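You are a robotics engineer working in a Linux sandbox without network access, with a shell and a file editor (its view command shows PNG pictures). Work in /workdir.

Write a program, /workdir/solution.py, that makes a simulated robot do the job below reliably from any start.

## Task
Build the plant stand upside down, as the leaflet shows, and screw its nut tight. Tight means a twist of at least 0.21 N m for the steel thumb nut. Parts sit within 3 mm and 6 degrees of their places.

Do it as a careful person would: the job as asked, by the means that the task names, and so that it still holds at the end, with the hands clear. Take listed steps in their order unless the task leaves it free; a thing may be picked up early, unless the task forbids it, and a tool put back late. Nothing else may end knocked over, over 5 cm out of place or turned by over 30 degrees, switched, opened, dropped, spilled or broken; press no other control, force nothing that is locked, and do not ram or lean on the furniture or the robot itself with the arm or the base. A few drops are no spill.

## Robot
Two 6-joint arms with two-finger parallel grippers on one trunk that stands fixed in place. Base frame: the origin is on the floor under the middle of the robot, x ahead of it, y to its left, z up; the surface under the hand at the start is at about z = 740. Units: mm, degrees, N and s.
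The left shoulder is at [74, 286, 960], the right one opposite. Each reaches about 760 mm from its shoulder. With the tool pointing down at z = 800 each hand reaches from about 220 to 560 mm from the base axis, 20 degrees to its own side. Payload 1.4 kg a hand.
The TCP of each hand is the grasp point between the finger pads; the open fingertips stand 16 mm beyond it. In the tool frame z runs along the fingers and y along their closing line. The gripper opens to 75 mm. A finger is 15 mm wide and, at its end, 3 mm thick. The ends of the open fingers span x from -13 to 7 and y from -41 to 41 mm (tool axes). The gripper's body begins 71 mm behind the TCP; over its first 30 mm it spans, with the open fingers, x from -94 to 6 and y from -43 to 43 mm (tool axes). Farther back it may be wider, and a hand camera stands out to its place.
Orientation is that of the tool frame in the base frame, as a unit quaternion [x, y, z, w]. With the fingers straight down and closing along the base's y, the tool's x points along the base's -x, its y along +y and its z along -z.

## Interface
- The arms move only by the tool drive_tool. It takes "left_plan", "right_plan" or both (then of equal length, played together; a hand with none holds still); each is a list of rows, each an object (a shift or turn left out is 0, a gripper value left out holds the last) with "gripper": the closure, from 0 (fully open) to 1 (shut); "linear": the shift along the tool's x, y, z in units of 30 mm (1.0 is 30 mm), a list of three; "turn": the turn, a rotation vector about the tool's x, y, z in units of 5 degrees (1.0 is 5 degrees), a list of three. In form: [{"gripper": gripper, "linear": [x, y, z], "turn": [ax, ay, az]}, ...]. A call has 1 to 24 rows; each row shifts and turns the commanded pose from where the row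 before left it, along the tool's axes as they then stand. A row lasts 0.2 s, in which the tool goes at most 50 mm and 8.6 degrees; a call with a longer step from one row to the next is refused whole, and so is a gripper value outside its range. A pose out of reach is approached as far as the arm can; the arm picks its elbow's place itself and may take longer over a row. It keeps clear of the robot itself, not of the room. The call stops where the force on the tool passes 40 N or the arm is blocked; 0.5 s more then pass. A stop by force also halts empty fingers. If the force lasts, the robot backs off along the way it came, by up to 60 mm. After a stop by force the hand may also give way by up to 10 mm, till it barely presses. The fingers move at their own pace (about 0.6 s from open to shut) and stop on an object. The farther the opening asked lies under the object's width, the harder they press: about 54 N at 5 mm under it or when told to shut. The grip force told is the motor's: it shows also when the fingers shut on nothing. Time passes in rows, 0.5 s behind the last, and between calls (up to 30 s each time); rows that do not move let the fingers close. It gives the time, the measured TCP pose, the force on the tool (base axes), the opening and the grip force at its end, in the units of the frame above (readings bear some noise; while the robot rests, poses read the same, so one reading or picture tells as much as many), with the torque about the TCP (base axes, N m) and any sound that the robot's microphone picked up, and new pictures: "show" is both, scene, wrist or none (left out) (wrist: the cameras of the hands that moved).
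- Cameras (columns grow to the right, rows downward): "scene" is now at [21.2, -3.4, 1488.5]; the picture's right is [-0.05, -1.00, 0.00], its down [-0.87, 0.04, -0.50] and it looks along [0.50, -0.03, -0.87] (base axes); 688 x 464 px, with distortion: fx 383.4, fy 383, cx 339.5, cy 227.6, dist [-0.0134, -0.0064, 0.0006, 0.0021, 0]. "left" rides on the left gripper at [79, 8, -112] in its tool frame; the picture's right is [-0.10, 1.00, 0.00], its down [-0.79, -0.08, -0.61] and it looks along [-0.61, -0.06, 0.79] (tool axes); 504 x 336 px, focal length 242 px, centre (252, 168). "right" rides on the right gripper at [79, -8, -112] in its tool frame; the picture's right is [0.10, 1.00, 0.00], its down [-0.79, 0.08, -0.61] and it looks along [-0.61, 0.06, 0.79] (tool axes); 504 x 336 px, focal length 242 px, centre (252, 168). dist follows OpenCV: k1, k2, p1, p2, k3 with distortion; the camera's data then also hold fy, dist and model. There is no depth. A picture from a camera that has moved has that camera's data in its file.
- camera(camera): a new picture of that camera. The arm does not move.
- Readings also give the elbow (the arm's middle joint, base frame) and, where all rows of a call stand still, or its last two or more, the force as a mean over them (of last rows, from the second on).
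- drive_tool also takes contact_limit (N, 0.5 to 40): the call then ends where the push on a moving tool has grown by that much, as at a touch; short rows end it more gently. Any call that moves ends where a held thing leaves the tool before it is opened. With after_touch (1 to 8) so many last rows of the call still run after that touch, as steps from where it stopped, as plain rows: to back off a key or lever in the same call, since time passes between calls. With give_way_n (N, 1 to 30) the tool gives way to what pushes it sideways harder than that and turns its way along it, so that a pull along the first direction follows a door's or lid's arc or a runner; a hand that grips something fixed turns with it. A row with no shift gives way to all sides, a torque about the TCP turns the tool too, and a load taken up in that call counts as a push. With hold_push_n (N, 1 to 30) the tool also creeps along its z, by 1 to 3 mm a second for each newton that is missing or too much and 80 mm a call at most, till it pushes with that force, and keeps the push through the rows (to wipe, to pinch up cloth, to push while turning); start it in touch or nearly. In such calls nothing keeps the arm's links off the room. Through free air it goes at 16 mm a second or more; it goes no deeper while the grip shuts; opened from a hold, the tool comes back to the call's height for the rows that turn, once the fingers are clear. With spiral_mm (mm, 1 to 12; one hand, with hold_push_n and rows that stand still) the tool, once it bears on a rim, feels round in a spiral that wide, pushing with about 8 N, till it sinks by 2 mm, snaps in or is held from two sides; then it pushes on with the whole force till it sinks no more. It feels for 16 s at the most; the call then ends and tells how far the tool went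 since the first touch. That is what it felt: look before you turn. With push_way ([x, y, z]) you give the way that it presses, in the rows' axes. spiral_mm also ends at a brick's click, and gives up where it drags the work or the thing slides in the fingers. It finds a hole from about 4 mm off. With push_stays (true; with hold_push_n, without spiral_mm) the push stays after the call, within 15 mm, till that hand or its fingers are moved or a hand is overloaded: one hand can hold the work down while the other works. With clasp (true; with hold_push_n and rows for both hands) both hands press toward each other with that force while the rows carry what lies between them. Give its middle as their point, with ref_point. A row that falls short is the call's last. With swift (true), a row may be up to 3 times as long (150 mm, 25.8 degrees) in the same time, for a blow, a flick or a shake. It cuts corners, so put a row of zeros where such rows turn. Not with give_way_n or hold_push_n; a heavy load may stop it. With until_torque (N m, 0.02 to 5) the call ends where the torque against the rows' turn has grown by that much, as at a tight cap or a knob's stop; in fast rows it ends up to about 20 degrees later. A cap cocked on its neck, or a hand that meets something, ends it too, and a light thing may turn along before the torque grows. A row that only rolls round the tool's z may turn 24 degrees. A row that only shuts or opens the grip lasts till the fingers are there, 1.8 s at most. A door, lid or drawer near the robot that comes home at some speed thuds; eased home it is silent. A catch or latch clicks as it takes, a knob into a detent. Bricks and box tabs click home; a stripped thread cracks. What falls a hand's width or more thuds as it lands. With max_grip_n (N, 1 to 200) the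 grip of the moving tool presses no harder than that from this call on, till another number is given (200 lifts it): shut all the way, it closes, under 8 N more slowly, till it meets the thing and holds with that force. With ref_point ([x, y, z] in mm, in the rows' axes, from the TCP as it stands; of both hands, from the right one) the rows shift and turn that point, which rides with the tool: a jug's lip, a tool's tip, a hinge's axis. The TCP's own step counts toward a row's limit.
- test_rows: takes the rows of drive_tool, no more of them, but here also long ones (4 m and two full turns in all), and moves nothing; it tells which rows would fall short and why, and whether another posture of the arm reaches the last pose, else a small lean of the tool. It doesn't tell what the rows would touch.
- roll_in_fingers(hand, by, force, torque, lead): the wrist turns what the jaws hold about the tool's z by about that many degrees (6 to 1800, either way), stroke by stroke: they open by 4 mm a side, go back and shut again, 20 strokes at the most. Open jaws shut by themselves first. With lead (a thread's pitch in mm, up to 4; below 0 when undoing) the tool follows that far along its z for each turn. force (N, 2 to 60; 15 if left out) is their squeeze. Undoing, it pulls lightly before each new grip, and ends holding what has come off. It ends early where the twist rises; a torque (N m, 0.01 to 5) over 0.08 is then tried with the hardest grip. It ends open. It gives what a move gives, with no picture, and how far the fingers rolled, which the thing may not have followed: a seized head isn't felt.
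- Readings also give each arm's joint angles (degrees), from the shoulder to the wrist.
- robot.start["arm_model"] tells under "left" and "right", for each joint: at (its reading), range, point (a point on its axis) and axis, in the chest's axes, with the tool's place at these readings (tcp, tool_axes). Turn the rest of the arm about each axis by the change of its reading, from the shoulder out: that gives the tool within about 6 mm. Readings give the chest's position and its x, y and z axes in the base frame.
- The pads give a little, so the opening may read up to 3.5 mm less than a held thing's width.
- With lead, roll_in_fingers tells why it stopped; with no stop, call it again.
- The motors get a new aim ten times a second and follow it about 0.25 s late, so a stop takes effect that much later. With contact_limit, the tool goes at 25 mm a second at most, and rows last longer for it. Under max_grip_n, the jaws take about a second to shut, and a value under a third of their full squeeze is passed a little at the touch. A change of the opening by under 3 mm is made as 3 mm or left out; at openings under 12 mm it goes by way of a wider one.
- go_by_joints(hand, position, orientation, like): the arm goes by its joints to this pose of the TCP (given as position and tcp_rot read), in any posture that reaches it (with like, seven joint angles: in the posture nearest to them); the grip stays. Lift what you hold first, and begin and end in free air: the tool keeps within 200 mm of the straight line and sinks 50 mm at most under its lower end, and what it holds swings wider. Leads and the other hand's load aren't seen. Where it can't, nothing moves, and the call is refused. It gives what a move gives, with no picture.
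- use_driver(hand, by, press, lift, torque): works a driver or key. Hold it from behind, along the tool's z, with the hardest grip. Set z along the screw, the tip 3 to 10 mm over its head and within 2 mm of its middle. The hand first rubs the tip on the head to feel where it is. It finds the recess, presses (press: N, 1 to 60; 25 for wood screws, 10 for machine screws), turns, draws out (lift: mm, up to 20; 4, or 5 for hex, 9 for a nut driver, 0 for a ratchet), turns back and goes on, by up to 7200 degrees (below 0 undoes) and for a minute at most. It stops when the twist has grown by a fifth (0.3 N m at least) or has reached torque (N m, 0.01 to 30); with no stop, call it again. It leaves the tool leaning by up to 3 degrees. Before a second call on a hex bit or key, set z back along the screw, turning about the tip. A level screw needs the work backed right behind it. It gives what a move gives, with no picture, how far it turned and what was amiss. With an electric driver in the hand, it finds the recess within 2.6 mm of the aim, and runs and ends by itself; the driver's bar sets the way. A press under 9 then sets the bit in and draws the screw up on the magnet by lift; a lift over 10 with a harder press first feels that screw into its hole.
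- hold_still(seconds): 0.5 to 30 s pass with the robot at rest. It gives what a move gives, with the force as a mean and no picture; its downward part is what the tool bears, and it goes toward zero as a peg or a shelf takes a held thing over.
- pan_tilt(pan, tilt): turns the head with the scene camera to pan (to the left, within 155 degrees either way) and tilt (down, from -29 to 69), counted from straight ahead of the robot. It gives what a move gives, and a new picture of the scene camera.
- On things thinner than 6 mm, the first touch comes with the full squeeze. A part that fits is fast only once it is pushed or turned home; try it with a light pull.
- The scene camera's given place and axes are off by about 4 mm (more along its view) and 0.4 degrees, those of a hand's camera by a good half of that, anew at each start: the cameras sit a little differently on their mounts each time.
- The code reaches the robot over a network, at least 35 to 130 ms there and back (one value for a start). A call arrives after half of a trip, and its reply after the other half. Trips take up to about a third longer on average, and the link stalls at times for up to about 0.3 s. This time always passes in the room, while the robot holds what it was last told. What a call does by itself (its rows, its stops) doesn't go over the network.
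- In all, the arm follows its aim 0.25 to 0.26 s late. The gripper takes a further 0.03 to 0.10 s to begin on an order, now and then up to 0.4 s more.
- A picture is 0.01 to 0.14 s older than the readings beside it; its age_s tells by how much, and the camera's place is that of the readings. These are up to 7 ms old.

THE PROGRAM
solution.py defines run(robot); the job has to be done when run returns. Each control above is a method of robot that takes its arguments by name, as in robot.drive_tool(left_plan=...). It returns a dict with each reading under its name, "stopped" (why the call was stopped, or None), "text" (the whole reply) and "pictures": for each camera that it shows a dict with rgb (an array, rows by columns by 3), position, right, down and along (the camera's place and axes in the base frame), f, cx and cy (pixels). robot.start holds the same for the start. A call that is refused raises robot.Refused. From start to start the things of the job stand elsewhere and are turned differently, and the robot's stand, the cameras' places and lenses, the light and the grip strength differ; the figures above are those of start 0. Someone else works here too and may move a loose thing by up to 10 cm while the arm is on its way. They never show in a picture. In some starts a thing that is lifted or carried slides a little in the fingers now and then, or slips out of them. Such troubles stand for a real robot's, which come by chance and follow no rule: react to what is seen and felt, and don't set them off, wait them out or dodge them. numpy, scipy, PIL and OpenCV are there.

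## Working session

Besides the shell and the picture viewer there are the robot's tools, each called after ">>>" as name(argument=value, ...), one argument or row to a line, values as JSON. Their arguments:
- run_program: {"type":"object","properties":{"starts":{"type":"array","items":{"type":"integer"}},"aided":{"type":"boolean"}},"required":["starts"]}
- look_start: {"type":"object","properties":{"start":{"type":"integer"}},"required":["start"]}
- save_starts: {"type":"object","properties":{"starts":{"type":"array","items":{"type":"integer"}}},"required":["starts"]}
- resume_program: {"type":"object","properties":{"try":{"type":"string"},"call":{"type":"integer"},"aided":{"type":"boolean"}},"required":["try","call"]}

Start 0 reads:
clock: 0.0
left_position: [267.7, 60.4, 977.4]
left_tcp_rot: [0.001, 1.0, -0.001, 0.004]
left_ft_force: [0.1, 0.4, -0.8]
left_ft_torque: [0.0, -0.01, 0.0]
left_finger_gap: 75.0
left_gripper_force: 0.0
left_joint angles: [43.7, 16.2, 0.0, 86.6, 76.8, 90.2, 43.6]
left_elbow: [127.9, 234.9, 1214.0]
right_position: [239.1, -492.7, 975.0]
right_tcp_rot: [0.0, 1.0, -0.007, -0.002]
right_ft_force: [0.0, -0.7, 0.8]
right_ft_torque: [-0.05, 0.01, -0.02]
right_finger_gap: 75.0
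right_gripper_force: 0.1
right_joint angles: [-40.4, 4.6, 0.0, 100.9, 74.1, 90.8, -40.4]
right_elbow: [91.0, -327.0, 1222.9]
chest position: [-0.1, -0.1, 959.8]
chest axes: [[1.0, 0.0, 0.0], [0.0, 1.0, 0.0], [0.0, 0.0, 1.0]]
head pan, tilt: [-2.9, 60.0]
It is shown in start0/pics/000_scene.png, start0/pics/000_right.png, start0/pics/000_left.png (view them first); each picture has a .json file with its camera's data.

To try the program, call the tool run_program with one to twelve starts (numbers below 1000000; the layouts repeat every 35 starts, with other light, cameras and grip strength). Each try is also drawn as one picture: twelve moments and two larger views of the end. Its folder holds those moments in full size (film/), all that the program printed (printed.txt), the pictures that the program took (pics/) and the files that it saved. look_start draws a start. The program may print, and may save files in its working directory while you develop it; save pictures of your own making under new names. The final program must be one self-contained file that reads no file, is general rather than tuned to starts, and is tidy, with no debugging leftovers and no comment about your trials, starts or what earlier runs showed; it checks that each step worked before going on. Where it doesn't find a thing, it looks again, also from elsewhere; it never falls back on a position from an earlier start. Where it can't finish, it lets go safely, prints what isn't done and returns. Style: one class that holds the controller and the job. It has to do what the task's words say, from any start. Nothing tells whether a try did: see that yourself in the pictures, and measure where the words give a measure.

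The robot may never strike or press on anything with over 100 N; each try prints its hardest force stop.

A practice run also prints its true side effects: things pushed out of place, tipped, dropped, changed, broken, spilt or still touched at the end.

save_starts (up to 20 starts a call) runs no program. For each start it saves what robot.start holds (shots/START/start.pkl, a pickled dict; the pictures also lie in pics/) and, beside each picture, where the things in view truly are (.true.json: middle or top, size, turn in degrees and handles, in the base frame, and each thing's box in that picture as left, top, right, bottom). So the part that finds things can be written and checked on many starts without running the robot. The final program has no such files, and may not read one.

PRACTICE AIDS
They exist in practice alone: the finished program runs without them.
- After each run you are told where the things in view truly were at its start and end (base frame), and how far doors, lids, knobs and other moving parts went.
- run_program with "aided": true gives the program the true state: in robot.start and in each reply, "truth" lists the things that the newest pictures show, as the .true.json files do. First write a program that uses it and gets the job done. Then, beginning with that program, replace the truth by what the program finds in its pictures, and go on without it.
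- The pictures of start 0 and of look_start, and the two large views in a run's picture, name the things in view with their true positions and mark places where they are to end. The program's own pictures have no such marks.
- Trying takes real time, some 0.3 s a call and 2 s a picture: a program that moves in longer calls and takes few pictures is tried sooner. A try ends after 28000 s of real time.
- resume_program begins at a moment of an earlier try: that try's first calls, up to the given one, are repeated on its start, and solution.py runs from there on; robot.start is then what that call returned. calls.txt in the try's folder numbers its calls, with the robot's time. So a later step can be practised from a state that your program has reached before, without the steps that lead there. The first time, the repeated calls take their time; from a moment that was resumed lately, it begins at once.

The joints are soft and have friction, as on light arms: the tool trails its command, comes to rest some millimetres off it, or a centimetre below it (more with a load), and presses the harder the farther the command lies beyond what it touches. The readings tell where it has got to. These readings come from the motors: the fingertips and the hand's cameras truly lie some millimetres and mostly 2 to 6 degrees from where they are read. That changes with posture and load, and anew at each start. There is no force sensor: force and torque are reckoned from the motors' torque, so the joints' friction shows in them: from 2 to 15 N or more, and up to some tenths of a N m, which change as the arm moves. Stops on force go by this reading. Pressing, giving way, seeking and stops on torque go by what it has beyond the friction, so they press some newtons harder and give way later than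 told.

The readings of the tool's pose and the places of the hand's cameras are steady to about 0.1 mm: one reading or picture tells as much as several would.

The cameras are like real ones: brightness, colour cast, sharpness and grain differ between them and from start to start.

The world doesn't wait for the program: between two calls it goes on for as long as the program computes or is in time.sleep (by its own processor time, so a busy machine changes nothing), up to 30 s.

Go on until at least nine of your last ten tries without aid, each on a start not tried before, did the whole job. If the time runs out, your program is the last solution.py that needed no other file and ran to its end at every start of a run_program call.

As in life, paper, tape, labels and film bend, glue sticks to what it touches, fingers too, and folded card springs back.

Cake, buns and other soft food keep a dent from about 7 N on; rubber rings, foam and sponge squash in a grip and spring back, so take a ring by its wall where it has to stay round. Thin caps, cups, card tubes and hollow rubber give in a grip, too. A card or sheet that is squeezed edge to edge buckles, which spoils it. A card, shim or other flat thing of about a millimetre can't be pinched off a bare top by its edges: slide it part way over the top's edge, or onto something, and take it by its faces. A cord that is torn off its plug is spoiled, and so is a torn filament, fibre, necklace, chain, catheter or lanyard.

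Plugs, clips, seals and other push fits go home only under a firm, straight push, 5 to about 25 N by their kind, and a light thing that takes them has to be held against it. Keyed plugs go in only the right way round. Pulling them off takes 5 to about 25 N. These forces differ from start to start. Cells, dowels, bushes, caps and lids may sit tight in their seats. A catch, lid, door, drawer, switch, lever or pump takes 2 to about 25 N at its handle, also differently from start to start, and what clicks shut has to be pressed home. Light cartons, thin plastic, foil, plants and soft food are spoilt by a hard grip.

```bash
cd /workdir; ls -laR . | head -50; cat start0/pics/*.json; nproc; free -g; python3 -c "import sys,numpy,scipy,cv2,PIL;print(sys.version,numpy.__version__,scipy.__version__,cv2.__version__,PIL.__version__)"
```

```text
.:
total 16
drwxr-xr-x  4 agent agent 4096 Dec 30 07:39 .
drwxr-xr-x 22 root  root  4096 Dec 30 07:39 ..
drwxr-xr-x  2 agent agent 4096 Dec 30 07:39 pics
drwxr-xr-x  3 agent agent 4096 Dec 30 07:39 start0

./pics:
total 8
drwxr-xr-x 2 agent agent 4096 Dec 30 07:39 .
drwxr-xr-x 4 agent agent 4096 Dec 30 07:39 ..

./start0:
total 12
drwxr-xr-x 3 agent agent 4096 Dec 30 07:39 .
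drwxr-xr-x 4 agent agent 4096 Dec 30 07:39 ..
drwxr-xr-x 2 agent agent 4096 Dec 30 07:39 pics

./start0/pics:
total 972
drwxr-xr-x 2 agent agent   4096 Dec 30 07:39 .
drwxr-xr-x 3 agent agent   4096 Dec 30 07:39 ..
-rw-r--r-- 1 agent agent    196 Jan  1  1970 000_left.json
-rw-r--r-- 1 agent agent 271894 Jan  1  1970 000_left.png
-rw-r--r-- 1 agent agent    198 Jan  1  1970 000_right.json
-rw-r--r-- 1 agent agent 224624 Jan  1  1970 000_right.png
-rw-r--r-- 1 agent agent    270 Jan  1  1970 000_scene.json
-rw-r--r-- 1 agent agent 474056 Jan  1  1970 000_scene.png
{"position": [187.5, 69.0, 1089.3], "right": [0.0986, 0.9951, -0.0014], "down": [0.7832, -0.0767, 0.617], "along": [0.6139, -0.0619, -0.7869], "f": 242.2, "cx": 252.0, "cy": 168.0, "age_s": 0.021}{"position": [160.4, -499.0, 1087.0], "right": [-0.0978, 0.9951, -0.0132], "down": [0.7908, 0.0857, 0.6062], "along": [0.6043, 0.0489, -0.7952], "f": 242.2, "cx": 252.0, "cy": 168.0, "age_s": 0.039}{"position": [21.2, -3.4, 1488.5], "right": [-0.05, -0.9987, 0.0], "down": [-0.8651, 0.0433, -0.4998], "along": [0.4991, -0.025, -0.8662], "f": 383.4, "cx": 339.5, "cy": 227.6, "fy": 383.0, "dist": [-0.0134, -0.0064, 0.0006, 0.0021, 0], "model": "radial", "age_s": 0.02}2
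               total        used        free      shared  buff/cache   available
Mem:               3           0           3           0           0           3
Swap:              0           0           0
3.13.15 (main, Aug  5 2026, 12:25:43) [GCC 15.3.0] 2.3.5 1.16.1 4.12.0 12.3.0
```

View /workdir/start0/pics/000_scene.png

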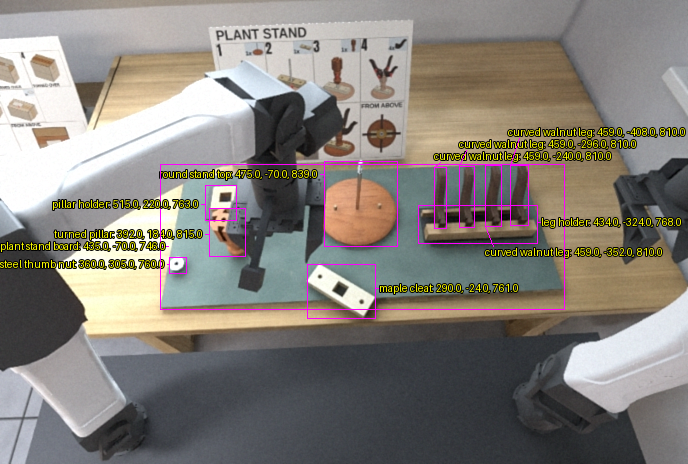

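View /workdir/start0/pics/000_right.png

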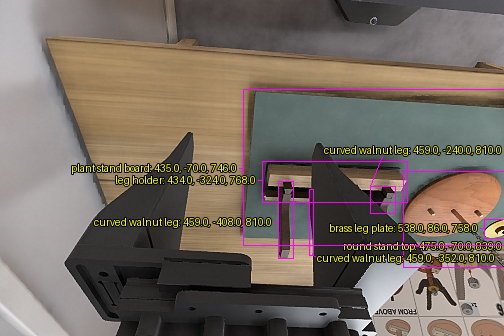

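View /workdir/start0/pics/000_left.png

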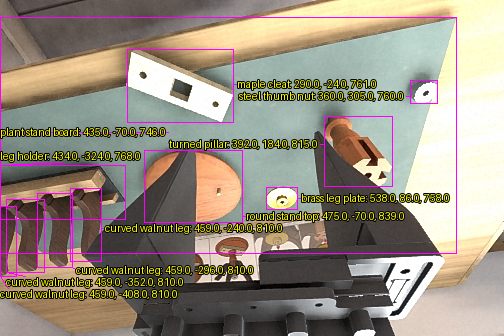

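>>> save_starts(
  starts=[0,1,2,3,4,5,6,7,8,9,10,11,12,13,14,15,16,17,18,19],
)

```text
shots/0: start.pkl, pics/000_scene.true.json, pics/000_right.true.json, pics/000_left.true.json
shots/1: start.pkl, pics/000_scene.true.json, pics/000_right.true.json, pics/000_left.true.json
shots/2: start.pkl, pics/000_scene.true.json, pics/000_right.true.json, pics/000_left.true.json
shots/3: start.pkl, pics/000_scene.true.json, pics/000_right.true.json, pics/000_left.true.json
shots/4: start.pkl, pics/000_scene.true.json, pics/000_right.true.json, pics/000_left.true.json
shots/5: start.pkl, pics/000_scene.true.json, pics/000_right.true.json, pics/000_left.true.json
shots/6: start.pkl, pics/000_scene.true.json, pics/000_right.true.json, pics/000_left.true.json
shots/7: start.pkl, pics/000_scene.true.json, pics/000_right.true.json, pics/000_left.true.json
shots/8: start.pkl, pics/000_scene.true.json, pics/000_right.true.json, pics/000_left.true.json
shots/9: start.pkl, pics/000_scene.true.json, pics/000_right.true.json, pics/000_left.true.json
shots/10: start.pkl, pics/000_scene.true.json, pics/000_right.true.json, pics/000_left.true.json
shots/11: start.pkl, pics/000_scene.true.json, pics/000_right.true.json, pics/000_left.true.json
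shots/12: start.pkl, pics/000_scene.true.json, pics/000_right.true.json, pics/000_left.true.json
shots/13: start.pkl, pics/000_scene.true.json, pics/000_right.true.json, pics/000_left.true.json
shots/14: start.pkl, pics/000_scene.true.json, pics/000_right.true.json, pics/000_left.true.json
shots/15: start.pkl, pics/000_scene.true.json, pics/000_right.true.json, pics/000_left.true.json
shots/16: start.pkl, pics/000_scene.true.json, pics/000_right.true.json, pics/000_left.true.json
shots/17: start.pkl, pics/000_scene.true.json, pics/000_right.true.json, pics/000_left.true.json
shots/18: start.pkl, pics/000_scene.true.json, pics/000_right.true.json, pics/000_left.true.json
shots/19: start.pkl, pics/000_scene.true.json, pics/000_right.true.json, pics/000_left.true.json
```

>>> look_start(
  start=1,
)

```text
clock: 0.0
left_position: [291.0, 415.2, 975.0]
left_tcp_rot: [-0.001, 1.0, 0.007, -0.002]
left_ft_force: [-0.2, 1.3, 0.1]
left_ft_torque: [0.0, -0.02, -0.04]
left_finger_gap: 75.0
left_gripper_force: 0.1
left_joint angles: [-22.3, 5.6, 0.0, 99.9, 74.4, 90.9, -22.2]
left_elbow: [101.9, 316.9, 1223.0]
right_position: [218.5, -501.0, 1030.0]
right_tcp_rot: [0.003, 1.0, -0.009, -0.002]
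right_ft_force: [0.0, -0.6, -0.4]
right_ft_torque: [0.0, 0.01, 0.01]
right_finger_gap: 75.0
right_gripper_force: 0.1
right_joint angles: [-44.3, 3.3, 0.0, 89.8, 86.4, 90.9, -43.9]
right_elbow: [85.1, -325.0, 1223.8]
chest position: [0.1, 0.1, 960.0]
chest axes: [[1.0, 0.0, 0.0], [0.0, 1.0, 0.0], [0.0, 0.0, 1.0]]
head pan, tilt: [-7.8, 54.3]
pictures: runs/002_start1/pics/000_scene.png, runs/002_start1/pics/000_right.png, runs/002_start1/pics/000_left.png
```

View /workdir/runs/002_start1/pics/000_scene.png

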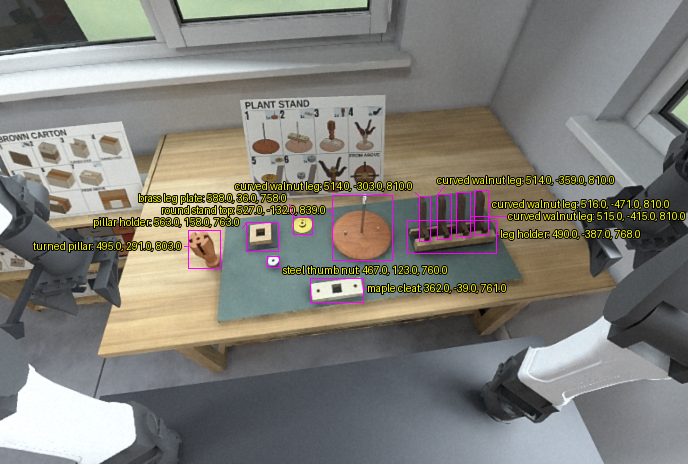

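```bash
cd /workdir; ls -R shots/0 runs; cat shots/0/pics/*.true.json; echo; cat shots/1/pics/000_scene.true.json; python3 -c "
import pickle
d=pickle.load(open('shots/0/start.pkl','rb'))
for k,v in d.items():
    if k!='pictures': print(k,repr(v))
for k,v in d['pictures'].items(): print(k,{a:(b if a!='rgb' else b.shape) for a,b in v.items()})
"
```

```text
runs:
002_start1

runs/002_start1:
pics

runs/002_start1/pics:
000_left.json
000_left.png
000_right.json
000_right.png
000_scene.json
000_scene.png

shots/0:
pics
start.pkl

shots/0/pics:
000_left.json
000_left.png
000_left.true.json
000_right.json
000_right.png
000_right.true.json
000_scene.json
000_scene.png
000_scene.true.json
{"time_s": 0.0, "things": [{"name": "round stand top", "centre": [475.0, -70.0, 839.0], "size": [174.0, 174.0, 173.0], "yaw": -90.0, "tilt": 0, "foot_top_z": [752.0, 925.0], "box": [144, 150, 242, 222]}, {"name": "maple cleat", "centre": [290.0, -24.0, 761.0], "size": [130.0, 44.0, 18.0], "yaw": -125.0, "tilt": 0, "foot_top_z": [752.0, 770.0], "box": [127, 49, 233, 122]}, {"name": "turned pillar", "centre": [392.0, 184.0, 815.0], "size": [48.0, 48.0, 127.0], "yaw": 80.0, "tilt": 0, "foot_top_z": [752.0, 879.0], "box": [324, 116, 392, 186]}, {"name": "curved walnut leg", "centre": [459.0, -240.0, 810.0], "size": [100.0, 14.0, 96.0], "yaw": 0.0, "tilt": 0, "foot_top_z": [761.0, 858.0], "box": [70, 188, 101, 261]}, {"name": "curved walnut leg", "centre": [459.0, -296.0, 810.0], "size": [100.0, 14.0, 96.0], "yaw": 0.0, "tilt": 0, "foot_top_z": [761.0, 858.0], "box": [37, 193, 72, 267]}, {"name": "curved walnut leg", "centre": [459.0, -352.0, 810.0], "size": [100.0, 14.0, 96.0], "yaw": 0.0, "tilt": 0, "foot_top_z": [761.0, 858.0], "box": [6, 199, 44, 272]}, {"name": "curved walnut leg", "centre":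 [459.0, -408.0, 810.0], "size": [100.0, 14.0, 96.0], "yaw": 0.0, "tilt": 1, "foot_top_z": [761.0, 858.0], "box": [0, 206, 16, 276]}, {"name": "brass leg plate", "centre": [538.0, 86.0, 758.0], "size": [60.0, 60.0, 12.0], "yaw": -5.0, "tilt": 0, "foot_top_z": [752.0, 764.0], "box": [266, 187, 297, 209]}, {"name": "steel thumb nut", "centre": [360.0, 305.0, 760.0], "size": [30.0, 30.0, 17.0], "yaw": -73.0, "tilt": 0, "foot_top_z": [752.0, 769.0], "box": [410, 80, 437, 103]}, {"name": "plant stand board", "centre": [435.0, -70.0, 746.0], "size": [800.0, 320.0, 12.0], "yaw": -90.0, "tilt": 0, "foot_top_z": [740.0, 752.0], "box": [0, 17, 456, 253]}, {"name": "leg holder", "centre": [434.0, -324.0, 768.0], "size": [234.0, 86.0, 32.0], "yaw": -90.0, "tilt": 0, "foot_top_z": [752.0, 784.0], "box": [0, 165, 125, 219]}, {"name": "pillar holder", "centre": [515.0, 220.0, 763.0], "size": [90.0, 90.0, 22.0], "yaw": -90.0, "tilt": 0, "foot_top_z": [752.0, 774.0]}]}{"time_s": 0.0, "things": [{"name": "round stand top", "centre": [475.0, -70.0, 839.0], "size": [174.0, 174.0, 173.0], "yaw": -90.0, "tilt": 0, "foot_top_z": [752.0, 925.0], "box": [403, 171, 504, 267]}, {"name": "maple cleat", "centre": [290.0, -24.0, 761.0], "size": [130.0, 44.0, 18.0], "yaw": -125.0, "tilt": 0, "foot_top_z": [752.0, 770.0]}, {"name": "turned pillar", "centre": [392.0, 184.0, 815.0], "size": [48.0, 48.0, 127.0], "yaw": 80.0, "tilt": 0, "foot_top_z": [752.0, 879.0]}, {"name": "curved walnut leg", "centre": [459.0, -240.0, 810.0], "size": [100.0, 14.0, 96.0], "yaw": 0.0, "tilt": 0, "foot_top_z": [761.0, 858.0], "box": [370, 186, 395, 213]}, {"name": "curved walnut leg", "centre": [459.0, -296.0, 810.0], "size": [100.0, 14.0, 96.0], "yaw": 0.0, "tilt": 0, "foot_top_z": [761.0, 858.0]}, {"name": "curved walnut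 leg", "centre": [459.0, -352.0, 810.0], "size": [100.0, 14.0, 96.0], "yaw": 0.0, "tilt": 0, "foot_top_z": [761.0, 858.0], "box": [309, 189, 313, 255]}, {"name": "curved walnut leg", "centre": [459.0, -408.0, 810.0], "size": [100.0, 14.0, 96.0], "yaw": 0.0, "tilt": 1, "foot_top_z": [761.0, 858.0], "box": [278, 181, 293, 258]}, {"name": "brass leg plate", "centre": [538.0, 86.0, 758.0], "size": [60.0, 60.0, 12.0], "yaw": -5.0, "tilt": 0, "foot_top_z": [752.0, 764.0], "box": [484, 219, 504, 238]}, {"name": "steel thumb nut", "centre": [360.0, 305.0, 760.0], "size": [30.0, 30.0, 17.0], "yaw": -73.0, "tilt": 0, "foot_top_z": [752.0, 769.0]}, {"name": "plant stand board", "centre": [435.0, -70.0, 746.0], "size": [800.0, 320.0, 12.0], "yaw": -90.0, "tilt": 0, "foot_top_z": [740.0, 752.0], "box": [243, 89, 504, 245]}, {"name": "leg holder", "centre": [434.0, -324.0, 768.0], "size": [234.0, 86.0, 32.0], "yaw": -90.0, "tilt": 0, "foot_top_z": [752.0, 784.0], "box": [262, 161, 407, 202]}, {"name": "pillar holder", "centre": [515.0, 220.0, 763.0], "size": [90.0, 90.0, 22.0], "yaw": -90.0, "tilt": 0, "foot_top_z": [752.0, 774.0]}]}{"time_s": 0.0, "things": [{"name": "round stand top", "centre": [475.0, -70.0, 839.0], "size": [174.0, 174.0, 173.0], "yaw": -90.0, "tilt": 0, "foot_top_z": [752.0, 925.0], "box": [324, 161, 397, 246]}, {"name": "maple cleat", "centre": [290.0, -24.0, 761.0], "size": [130.0, 44.0, 18.0], "yaw": -125.0, "tilt": 0, "foot_top_z": [752.0, 770.0], "box": [307, 264, 375, 318]}, {"name": "turned pillar", "centre": [392.0, 184.0, 815.0], "size": [48.0, 48.0, 127.0], "yaw": 80.0, "tilt": 0, "foot_top_z": [752.0, 879.0], "box": [209, 208, 245, 256]}, {"name": "curved walnut leg", "centre": [459.0, -240.0, 810.0], "size": [100.0, 14.0, 96.0], "yaw": 0.0, "tilt": 0,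 "foot_top_z": [761.0, 858.0], "box": [434, 167, 446, 228]}, {"name": "curved walnut leg", "centre": [459.0, -296.0, 810.0], "size": [100.0, 14.0, 96.0], "yaw": 0.0, "tilt": 0, "foot_top_z": [761.0, 858.0], "box": [459, 166, 474, 227]}, {"name": "curved walnut leg", "centre": [459.0, -352.0, 810.0], "size": [100.0, 14.0, 96.0], "yaw": 0.0, "tilt": 0, "foot_top_z": [761.0, 858.0], "box": [485, 165, 501, 226]}, {"name": "curved walnut leg", "centre": [459.0, -408.0, 810.0], "size": [100.0, 14.0, 96.0], "yaw": 0.0, "tilt": 1, "foot_top_z": [761.0, 858.0], "box": [510, 165, 528, 225]}, {"name": "brass leg plate", "centre": [538.0, 86.0, 758.0], "size": [60.0, 60.0, 12.0], "yaw": -5.0, "tilt": 0, "foot_top_z": [752.0, 764.0]}, {"name": "steel thumb nut", "centre": [360.0, 305.0, 760.0], "size": [30.0, 30.0, 17.0], "yaw": -73.0, "tilt": 0, "foot_top_z": [752.0, 769.0], "box": [169, 257, 186, 273]}, {"name": "plant stand board", "centre": [435.0, -70.0, 746.0], "size": [800.0, 320.0, 12.0], "yaw": -90.0, "tilt": 0, "foot_top_z": [740.0, 752.0], "box": [160, 164, 564, 309]}, {"name": "leg holder", "centre": [434.0, -324.0, 768.0], "size": [234.0, 86.0, 32.0], "yaw": -90.0, "tilt": 0, "foot_top_z": [752.0, 784.0], "box": [418, 205, 537, 243]}, {"name": "pillar holder", "centre": [515.0, 220.0, 763.0], "size": [90.0, 90.0, 22.0], "yaw": -90.0, "tilt": 0, "foot_top_z": [752.0, 774.0], "box": [205, 185, 236, 220]}]}
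{"time_s": 0.0, "things": [{"name": "round stand top", "centre": [527.0, -132.0, 839.0], "size": [174.0, 174.0, 173.0], "yaw": -89.0, "tilt": 0, "foot_top_z": [752.0, 925.0], "box": [332, 195, 392, 260]}, {"name": "maple cleat", "centre": [362.0, -39.0, 761.0], "size": [130.0, 44.0, 18.0], "yaw": -89.0, "tilt": 0, "foot_top_z": [752.0, 770.0], "box": [310, 278, 363, 302]}, {"name": "turned pillar", "centre": [495.0, 291.0, 803.0], "size": [48.0, 48.0, 127.0], "yaw": 13.0, "tilt": 0, "foot_top_z": [740.0, 867.0], "box": [188, 230, 220, 268]}, {"name": "curved walnut leg", "centre": [514.0, -303.0, 810.0], "size": [100.0, 14.0, 96.0], "yaw": 1.0, "tilt": 0, "foot_top_z": [761.0, 858.0], "box": [419, 196, 430, 241]}, {"name": "curved walnut leg", "centre": [514.0, -359.0, 810.0], "size": [100.0, 14.0, 96.0], "yaw": 1.0, "tilt": 0, "foot_top_z": [761.0, 858.0], "box": [437, 194, 451, 239]}, {"name": "curved walnut leg", "centre": [515.0, -415.0, 810.0], "size": [100.0, 14.0, 96.0], "yaw": 1.0, "tilt": 0, "foot_top_z": [761.0, 858.0], "box": [456, 192, 470, 236]}, {"name": "curved walnut leg", "centre": [516.0, -471.0, 810.0], "size": [100.0, 14.0, 96.0], "yaw": 1.0, "tilt": 1, "foot_top_z": [761.0, 858.0], "box": [474, 190, 488, 234]}, {"name": "brass leg plate", "centre": [588.0, 36.0, 758.0], "size": [60.0, 60.0, 12.0], "yaw": -110.0, "tilt": 0, "foot_top_z": [752.0, 764.0], "box": [293, 217, 312, 234]}, {"name": "steel thumb nut", "centre": [467.0, 123.0, 760.0], "size": [30.0, 30.0, 17.0], "yaw": -59.0, "tilt": 0, "foot_top_z": [752.0, 769.0], "box": [267, 256, 279, 267]}, {"name": "leg holder", "centre": [490.0, -387.0, 768.0], "size": [234.0, 86.0, 32.0], "yaw": -89.0, "tilt": 0, "foot_top_z": [752.0, 784.0], "box": [407, 220, 496, 253]}, {"name": "pillar holder", "centre":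 [563.0, 158.0, 763.0], "size": [90.0, 90.0, 22.0], "yaw": -89.0, "tilt": 0, "foot_top_z": [752.0, 774.0], "box": [246, 222, 278, 251]}]}stopped None
text 'clock: 0.0\nleft_position: [267.7, 60.4, 977.4]\nleft_tcp_rot: [0.001, 1.0, -0.001, 0.004]\nleft_ft_force: [0.1, 0.4, -0.8]\nleft_ft_torque: [0.0, -0.01, 0.0]\nleft_finger_gap: 75.0\nleft_gripper_force: 0.0\nleft_joint angles: [43.7, 16.2, 0.0, 86.6, 76.8, 90.2, 43.6]\nleft_elbow: [127.9, 234.9, 1214.0]\nright_position: [239.1, -492.7, 975.0]\nright_tcp_rot: [0.0, 1.0, -0.007, -0.002]\nright_ft_force: [0.0, -0.7, 0.8]\nright_ft_torque: [-0.05, 0.01, -0.02]\nright_finger_gap: 75.0\nright_gripper_force: 0.1\nright_joint angles: [-40.4, 4.6, 0.0, 100.9, 74.1, 90.8, -40.4]\nright_elbow: [91.0, -327.0, 1222.9]\nchest position: [-0.1, -0.1, 959.8]\nchest axes: [[1.0, 0.0, 0.0], [0.0, 1.0, 0.0], [0.0, 0.0, 1.0]]\nhead pan, tilt: [-2.9, 60.0]'
clock 0.0
left_position [267.7, 60.4, 977.4]
left_tcp_rot [0.001, 1.0, -0.001, 0.004]
left_ft_force [0.1, 0.4, -0.8]
left_ft_torque [0.0, -0.01, 0.0]
left_finger_gap 75.0
left_gripper_force 0.0
left_joint angles [43.7, 16.2, 0.0, 86.6, 76.8, 90.2, 43.6]
left_elbow [127.9, 234.9, 1214.0]
right_position [239.1, -492.7, 975.0]
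right_tcp_rot [0.0, 1.0, -0.007, -0.002]
right_ft_force [0.0, -0.7, 0.8]
right_ft_torque [-0.05, 0.01, -0.02]
right_finger_gap 75.0
right_gripper_force 0.1
right_joint angles [-40.4, 4.6, 0.0, 100.9, 74.1, 90.8, -40.4]
right_elbow [91.0, -327.0, 1222.9]
chest position [-0.1, -0.1, 959.8]
chest axes [[1.0, 0.0, 0.0], [0.0, 1.0, 0.0], [0.0, 0.0, 1.0]]
head pan, tilt [-2.9, 60.0]
arm_model {'left': {'at': [43.71, 16.15, 0.0, 86.62, 76.81, 90.23, 43.62], 'range': [[-148.0, 173.0], [-88.0, 118.0], [0.0, 0.0], [2.0, 175.0], [-88.0, 88.0], [2.0, 178.0], [-118.0, 118.0]], 'point': [[60.0, 300.0, -40.9], [74.4, 286.2, 0.0], [74.4, 286.2, 0.0], [127.5, 235.4, 253.6], [309.8, 61.1, 257.9], [338.8, 33.5, 184.2], [310.5, 60.7, 148.6]], 'axis': [[0.0, 0.0, -1.0], [0.691, 0.7228, 0.0], [0.0, 0.0, 0.0], [0.691, 0.7228, 0.0], [0.691, 0.7228, 0.0], [0.7228, -0.691, 0.0072], [-0.008, 0.0021, 1.0]], 'slides': [False, False, False, False, False, False, False], 'tcp': [267.6, 60.5, 17.3], 'tool_axes': [[-1.0, 0.0015, -0.008], [0.0016, 1.0, -0.0021], [0.008, -0.0021, -1.0]]}, 'right': {'at': [-40.39, 4.63, 0.0, 100.93, 74.11, 90.77, -40.36], 'range': [[-148.0, 173.0], [-88.0, 118.0], [0.0, 0.0], [2.0, 175.0], [-88.0, 88.0], [2.0, 178.0], [-118.0, 118.0]], 'point': [[60.0, -300.0, -40.9], [75.3, -312.9, 0.0], [75.3, -312.9, 0.0], [91.5, -326.8, 263.1], [283.5, -490.1, 255.2], [313.9, -516.0, 181.5], [283.7, -490.9, 145.9]], 'axis': [[0.0, 0.0, 1.0], [0.6479, 0.7617, 0.0], [0.0, 0.0, 0.0], [0.6479, 0.7617, 0.0], [0.6479, 0.7617, 0.0], [-0.7617, 0.6479, -0.0058], [-0.0043, -0.0141, -0.9999]], 'slides': [False, False, False, False, False, False, False], 'tcp': [239.1, -492.7, 15.1], 'tool_axes': [[-1.0, 0.0005, 0.0043], [0.0004, 0.9999, -0.0141], [-0.0043, -0.0141, -0.9999]]}}
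scene {'position': array([  21.2,   -3.4, 1488.5]), 'right': array([-0.05  , -0.9987,  0.    ]), 'down': array([-0.8651,  0.0433, -0.4998]), 'along': array([ 0.4991, -0.025 , -0.8662]), 'f': 383.4, 'cx': 339.5, 'cy': 227.6, 'fy': 383.0, 'dist': array([-0.0134, -0.0064,  0.0006,  0.0021,  0.    ]), 'model': 'radial', 'age_s': 0.02, 'rgb': (464, 688, 3)}
right {'position': array([ 160.4, -499. , 1087. ]), 'right': array([-0.0978,  0.9951, -0.0132]), 'down': array([0.7908, 0.0857, 0.6062]), 'along': array([ 0.6043,  0.0489, -0.7952]), 'f': 242.2, 'cx': 252.0, 'cy': 168.0, 'age_s': 0.039, 'rgb': (336, 504, 3)}
left {'position': array([ 187.5,   69. , 1089.3]), 'right': array([ 0.0986,  0.9951, -0.0014]), 'down': array([ 0.7832, -0.0767,  0.617 ]), 'along': array([ 0.6139, -0.0619, -0.7869]), 'f': 242.2, 'cx': 252.0, 'cy': 168.0, 'age_s': 0.021, 'rgb': (336, 504, 3)}
```

>>> save_starts(
  starts=[20,21,22,23,24,25,26,27,28,29,30,31,32,33,34],
)

```text
shots/20: start.pkl, pics/000_scene.true.json, pics/000_right.true.json, pics/000_left.true.json
shots/21: start.pkl, pics/000_scene.true.json, pics/000_right.true.json, pics/000_left.true.json
shots/22: start.pkl, pics/000_scene.true.json, pics/000_right.true.json, pics/000_left.true.json
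shots/23: start.pkl, pics/000_scene.true.json, pics/000_right.true.json, pics/000_left.true.json
shots/24: start.pkl, pics/000_scene.true.json, pics/000_right.true.json, pics/000_left.true.json
shots/25: start.pkl, pics/000_scene.true.json, pics/000_right.true.json, pics/000_left.true.json
shots/26: start.pkl, pics/000_scene.true.json, pics/000_right.true.json, pics/000_left.true.json
shots/27: start.pkl, pics/000_scene.true.json, pics/000_right.true.json, pics/000_left.true.json
shots/28: start.pkl, pics/000_scene.true.json, pics/000_right.true.json, pics/000_left.true.json
shots/29: start.pkl, pics/000_scene.true.json, pics/000_right.true.json, pics/000_left.true.json
shots/30: start.pkl, pics/000_scene.true.json, pics/000_right.true.json, pics/000_left.true.json
shots/31: start.pkl, pics/000_scene.true.json, pics/000_right.true.json, pics/000_left.true.json
shots/32: start.pkl, pics/000_scene.true.json, pics/000_right.true.json, pics/000_left.true.json
shots/33: start.pkl, pics/000_scene.true.json, pics/000_right.true.json, pics/000_left.true.json
shots/34: start.pkl, pics/000_scene.true.json, pics/000_right.true.json, pics/000_left.true.json
```

```bash
cd /workdir; mkdir -p v; python3 -c "
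import cv2,numpy as np
ims=[cv2.imread(f'shots/{i}/pics/000_scene.png') for i in range(20)]
for k in range(0,20,6):
    s=ims[k:k+6]
    while len(s)<6: s.append(np.zeros_like(ims[0]))
    cv2.imwrite(f'v/m{k}.png',np.vstack([np.hstack(s[j:j+2]) for j in range(0,6,2)]))
im=ims[1][90:195,230:395]
cv2.imwrite('v/leaf.png',cv2.resize(im,None,fx=7,fy=7,interpolation=cv2.INTER_CUBIC))
"
```

```text
(no output)
```

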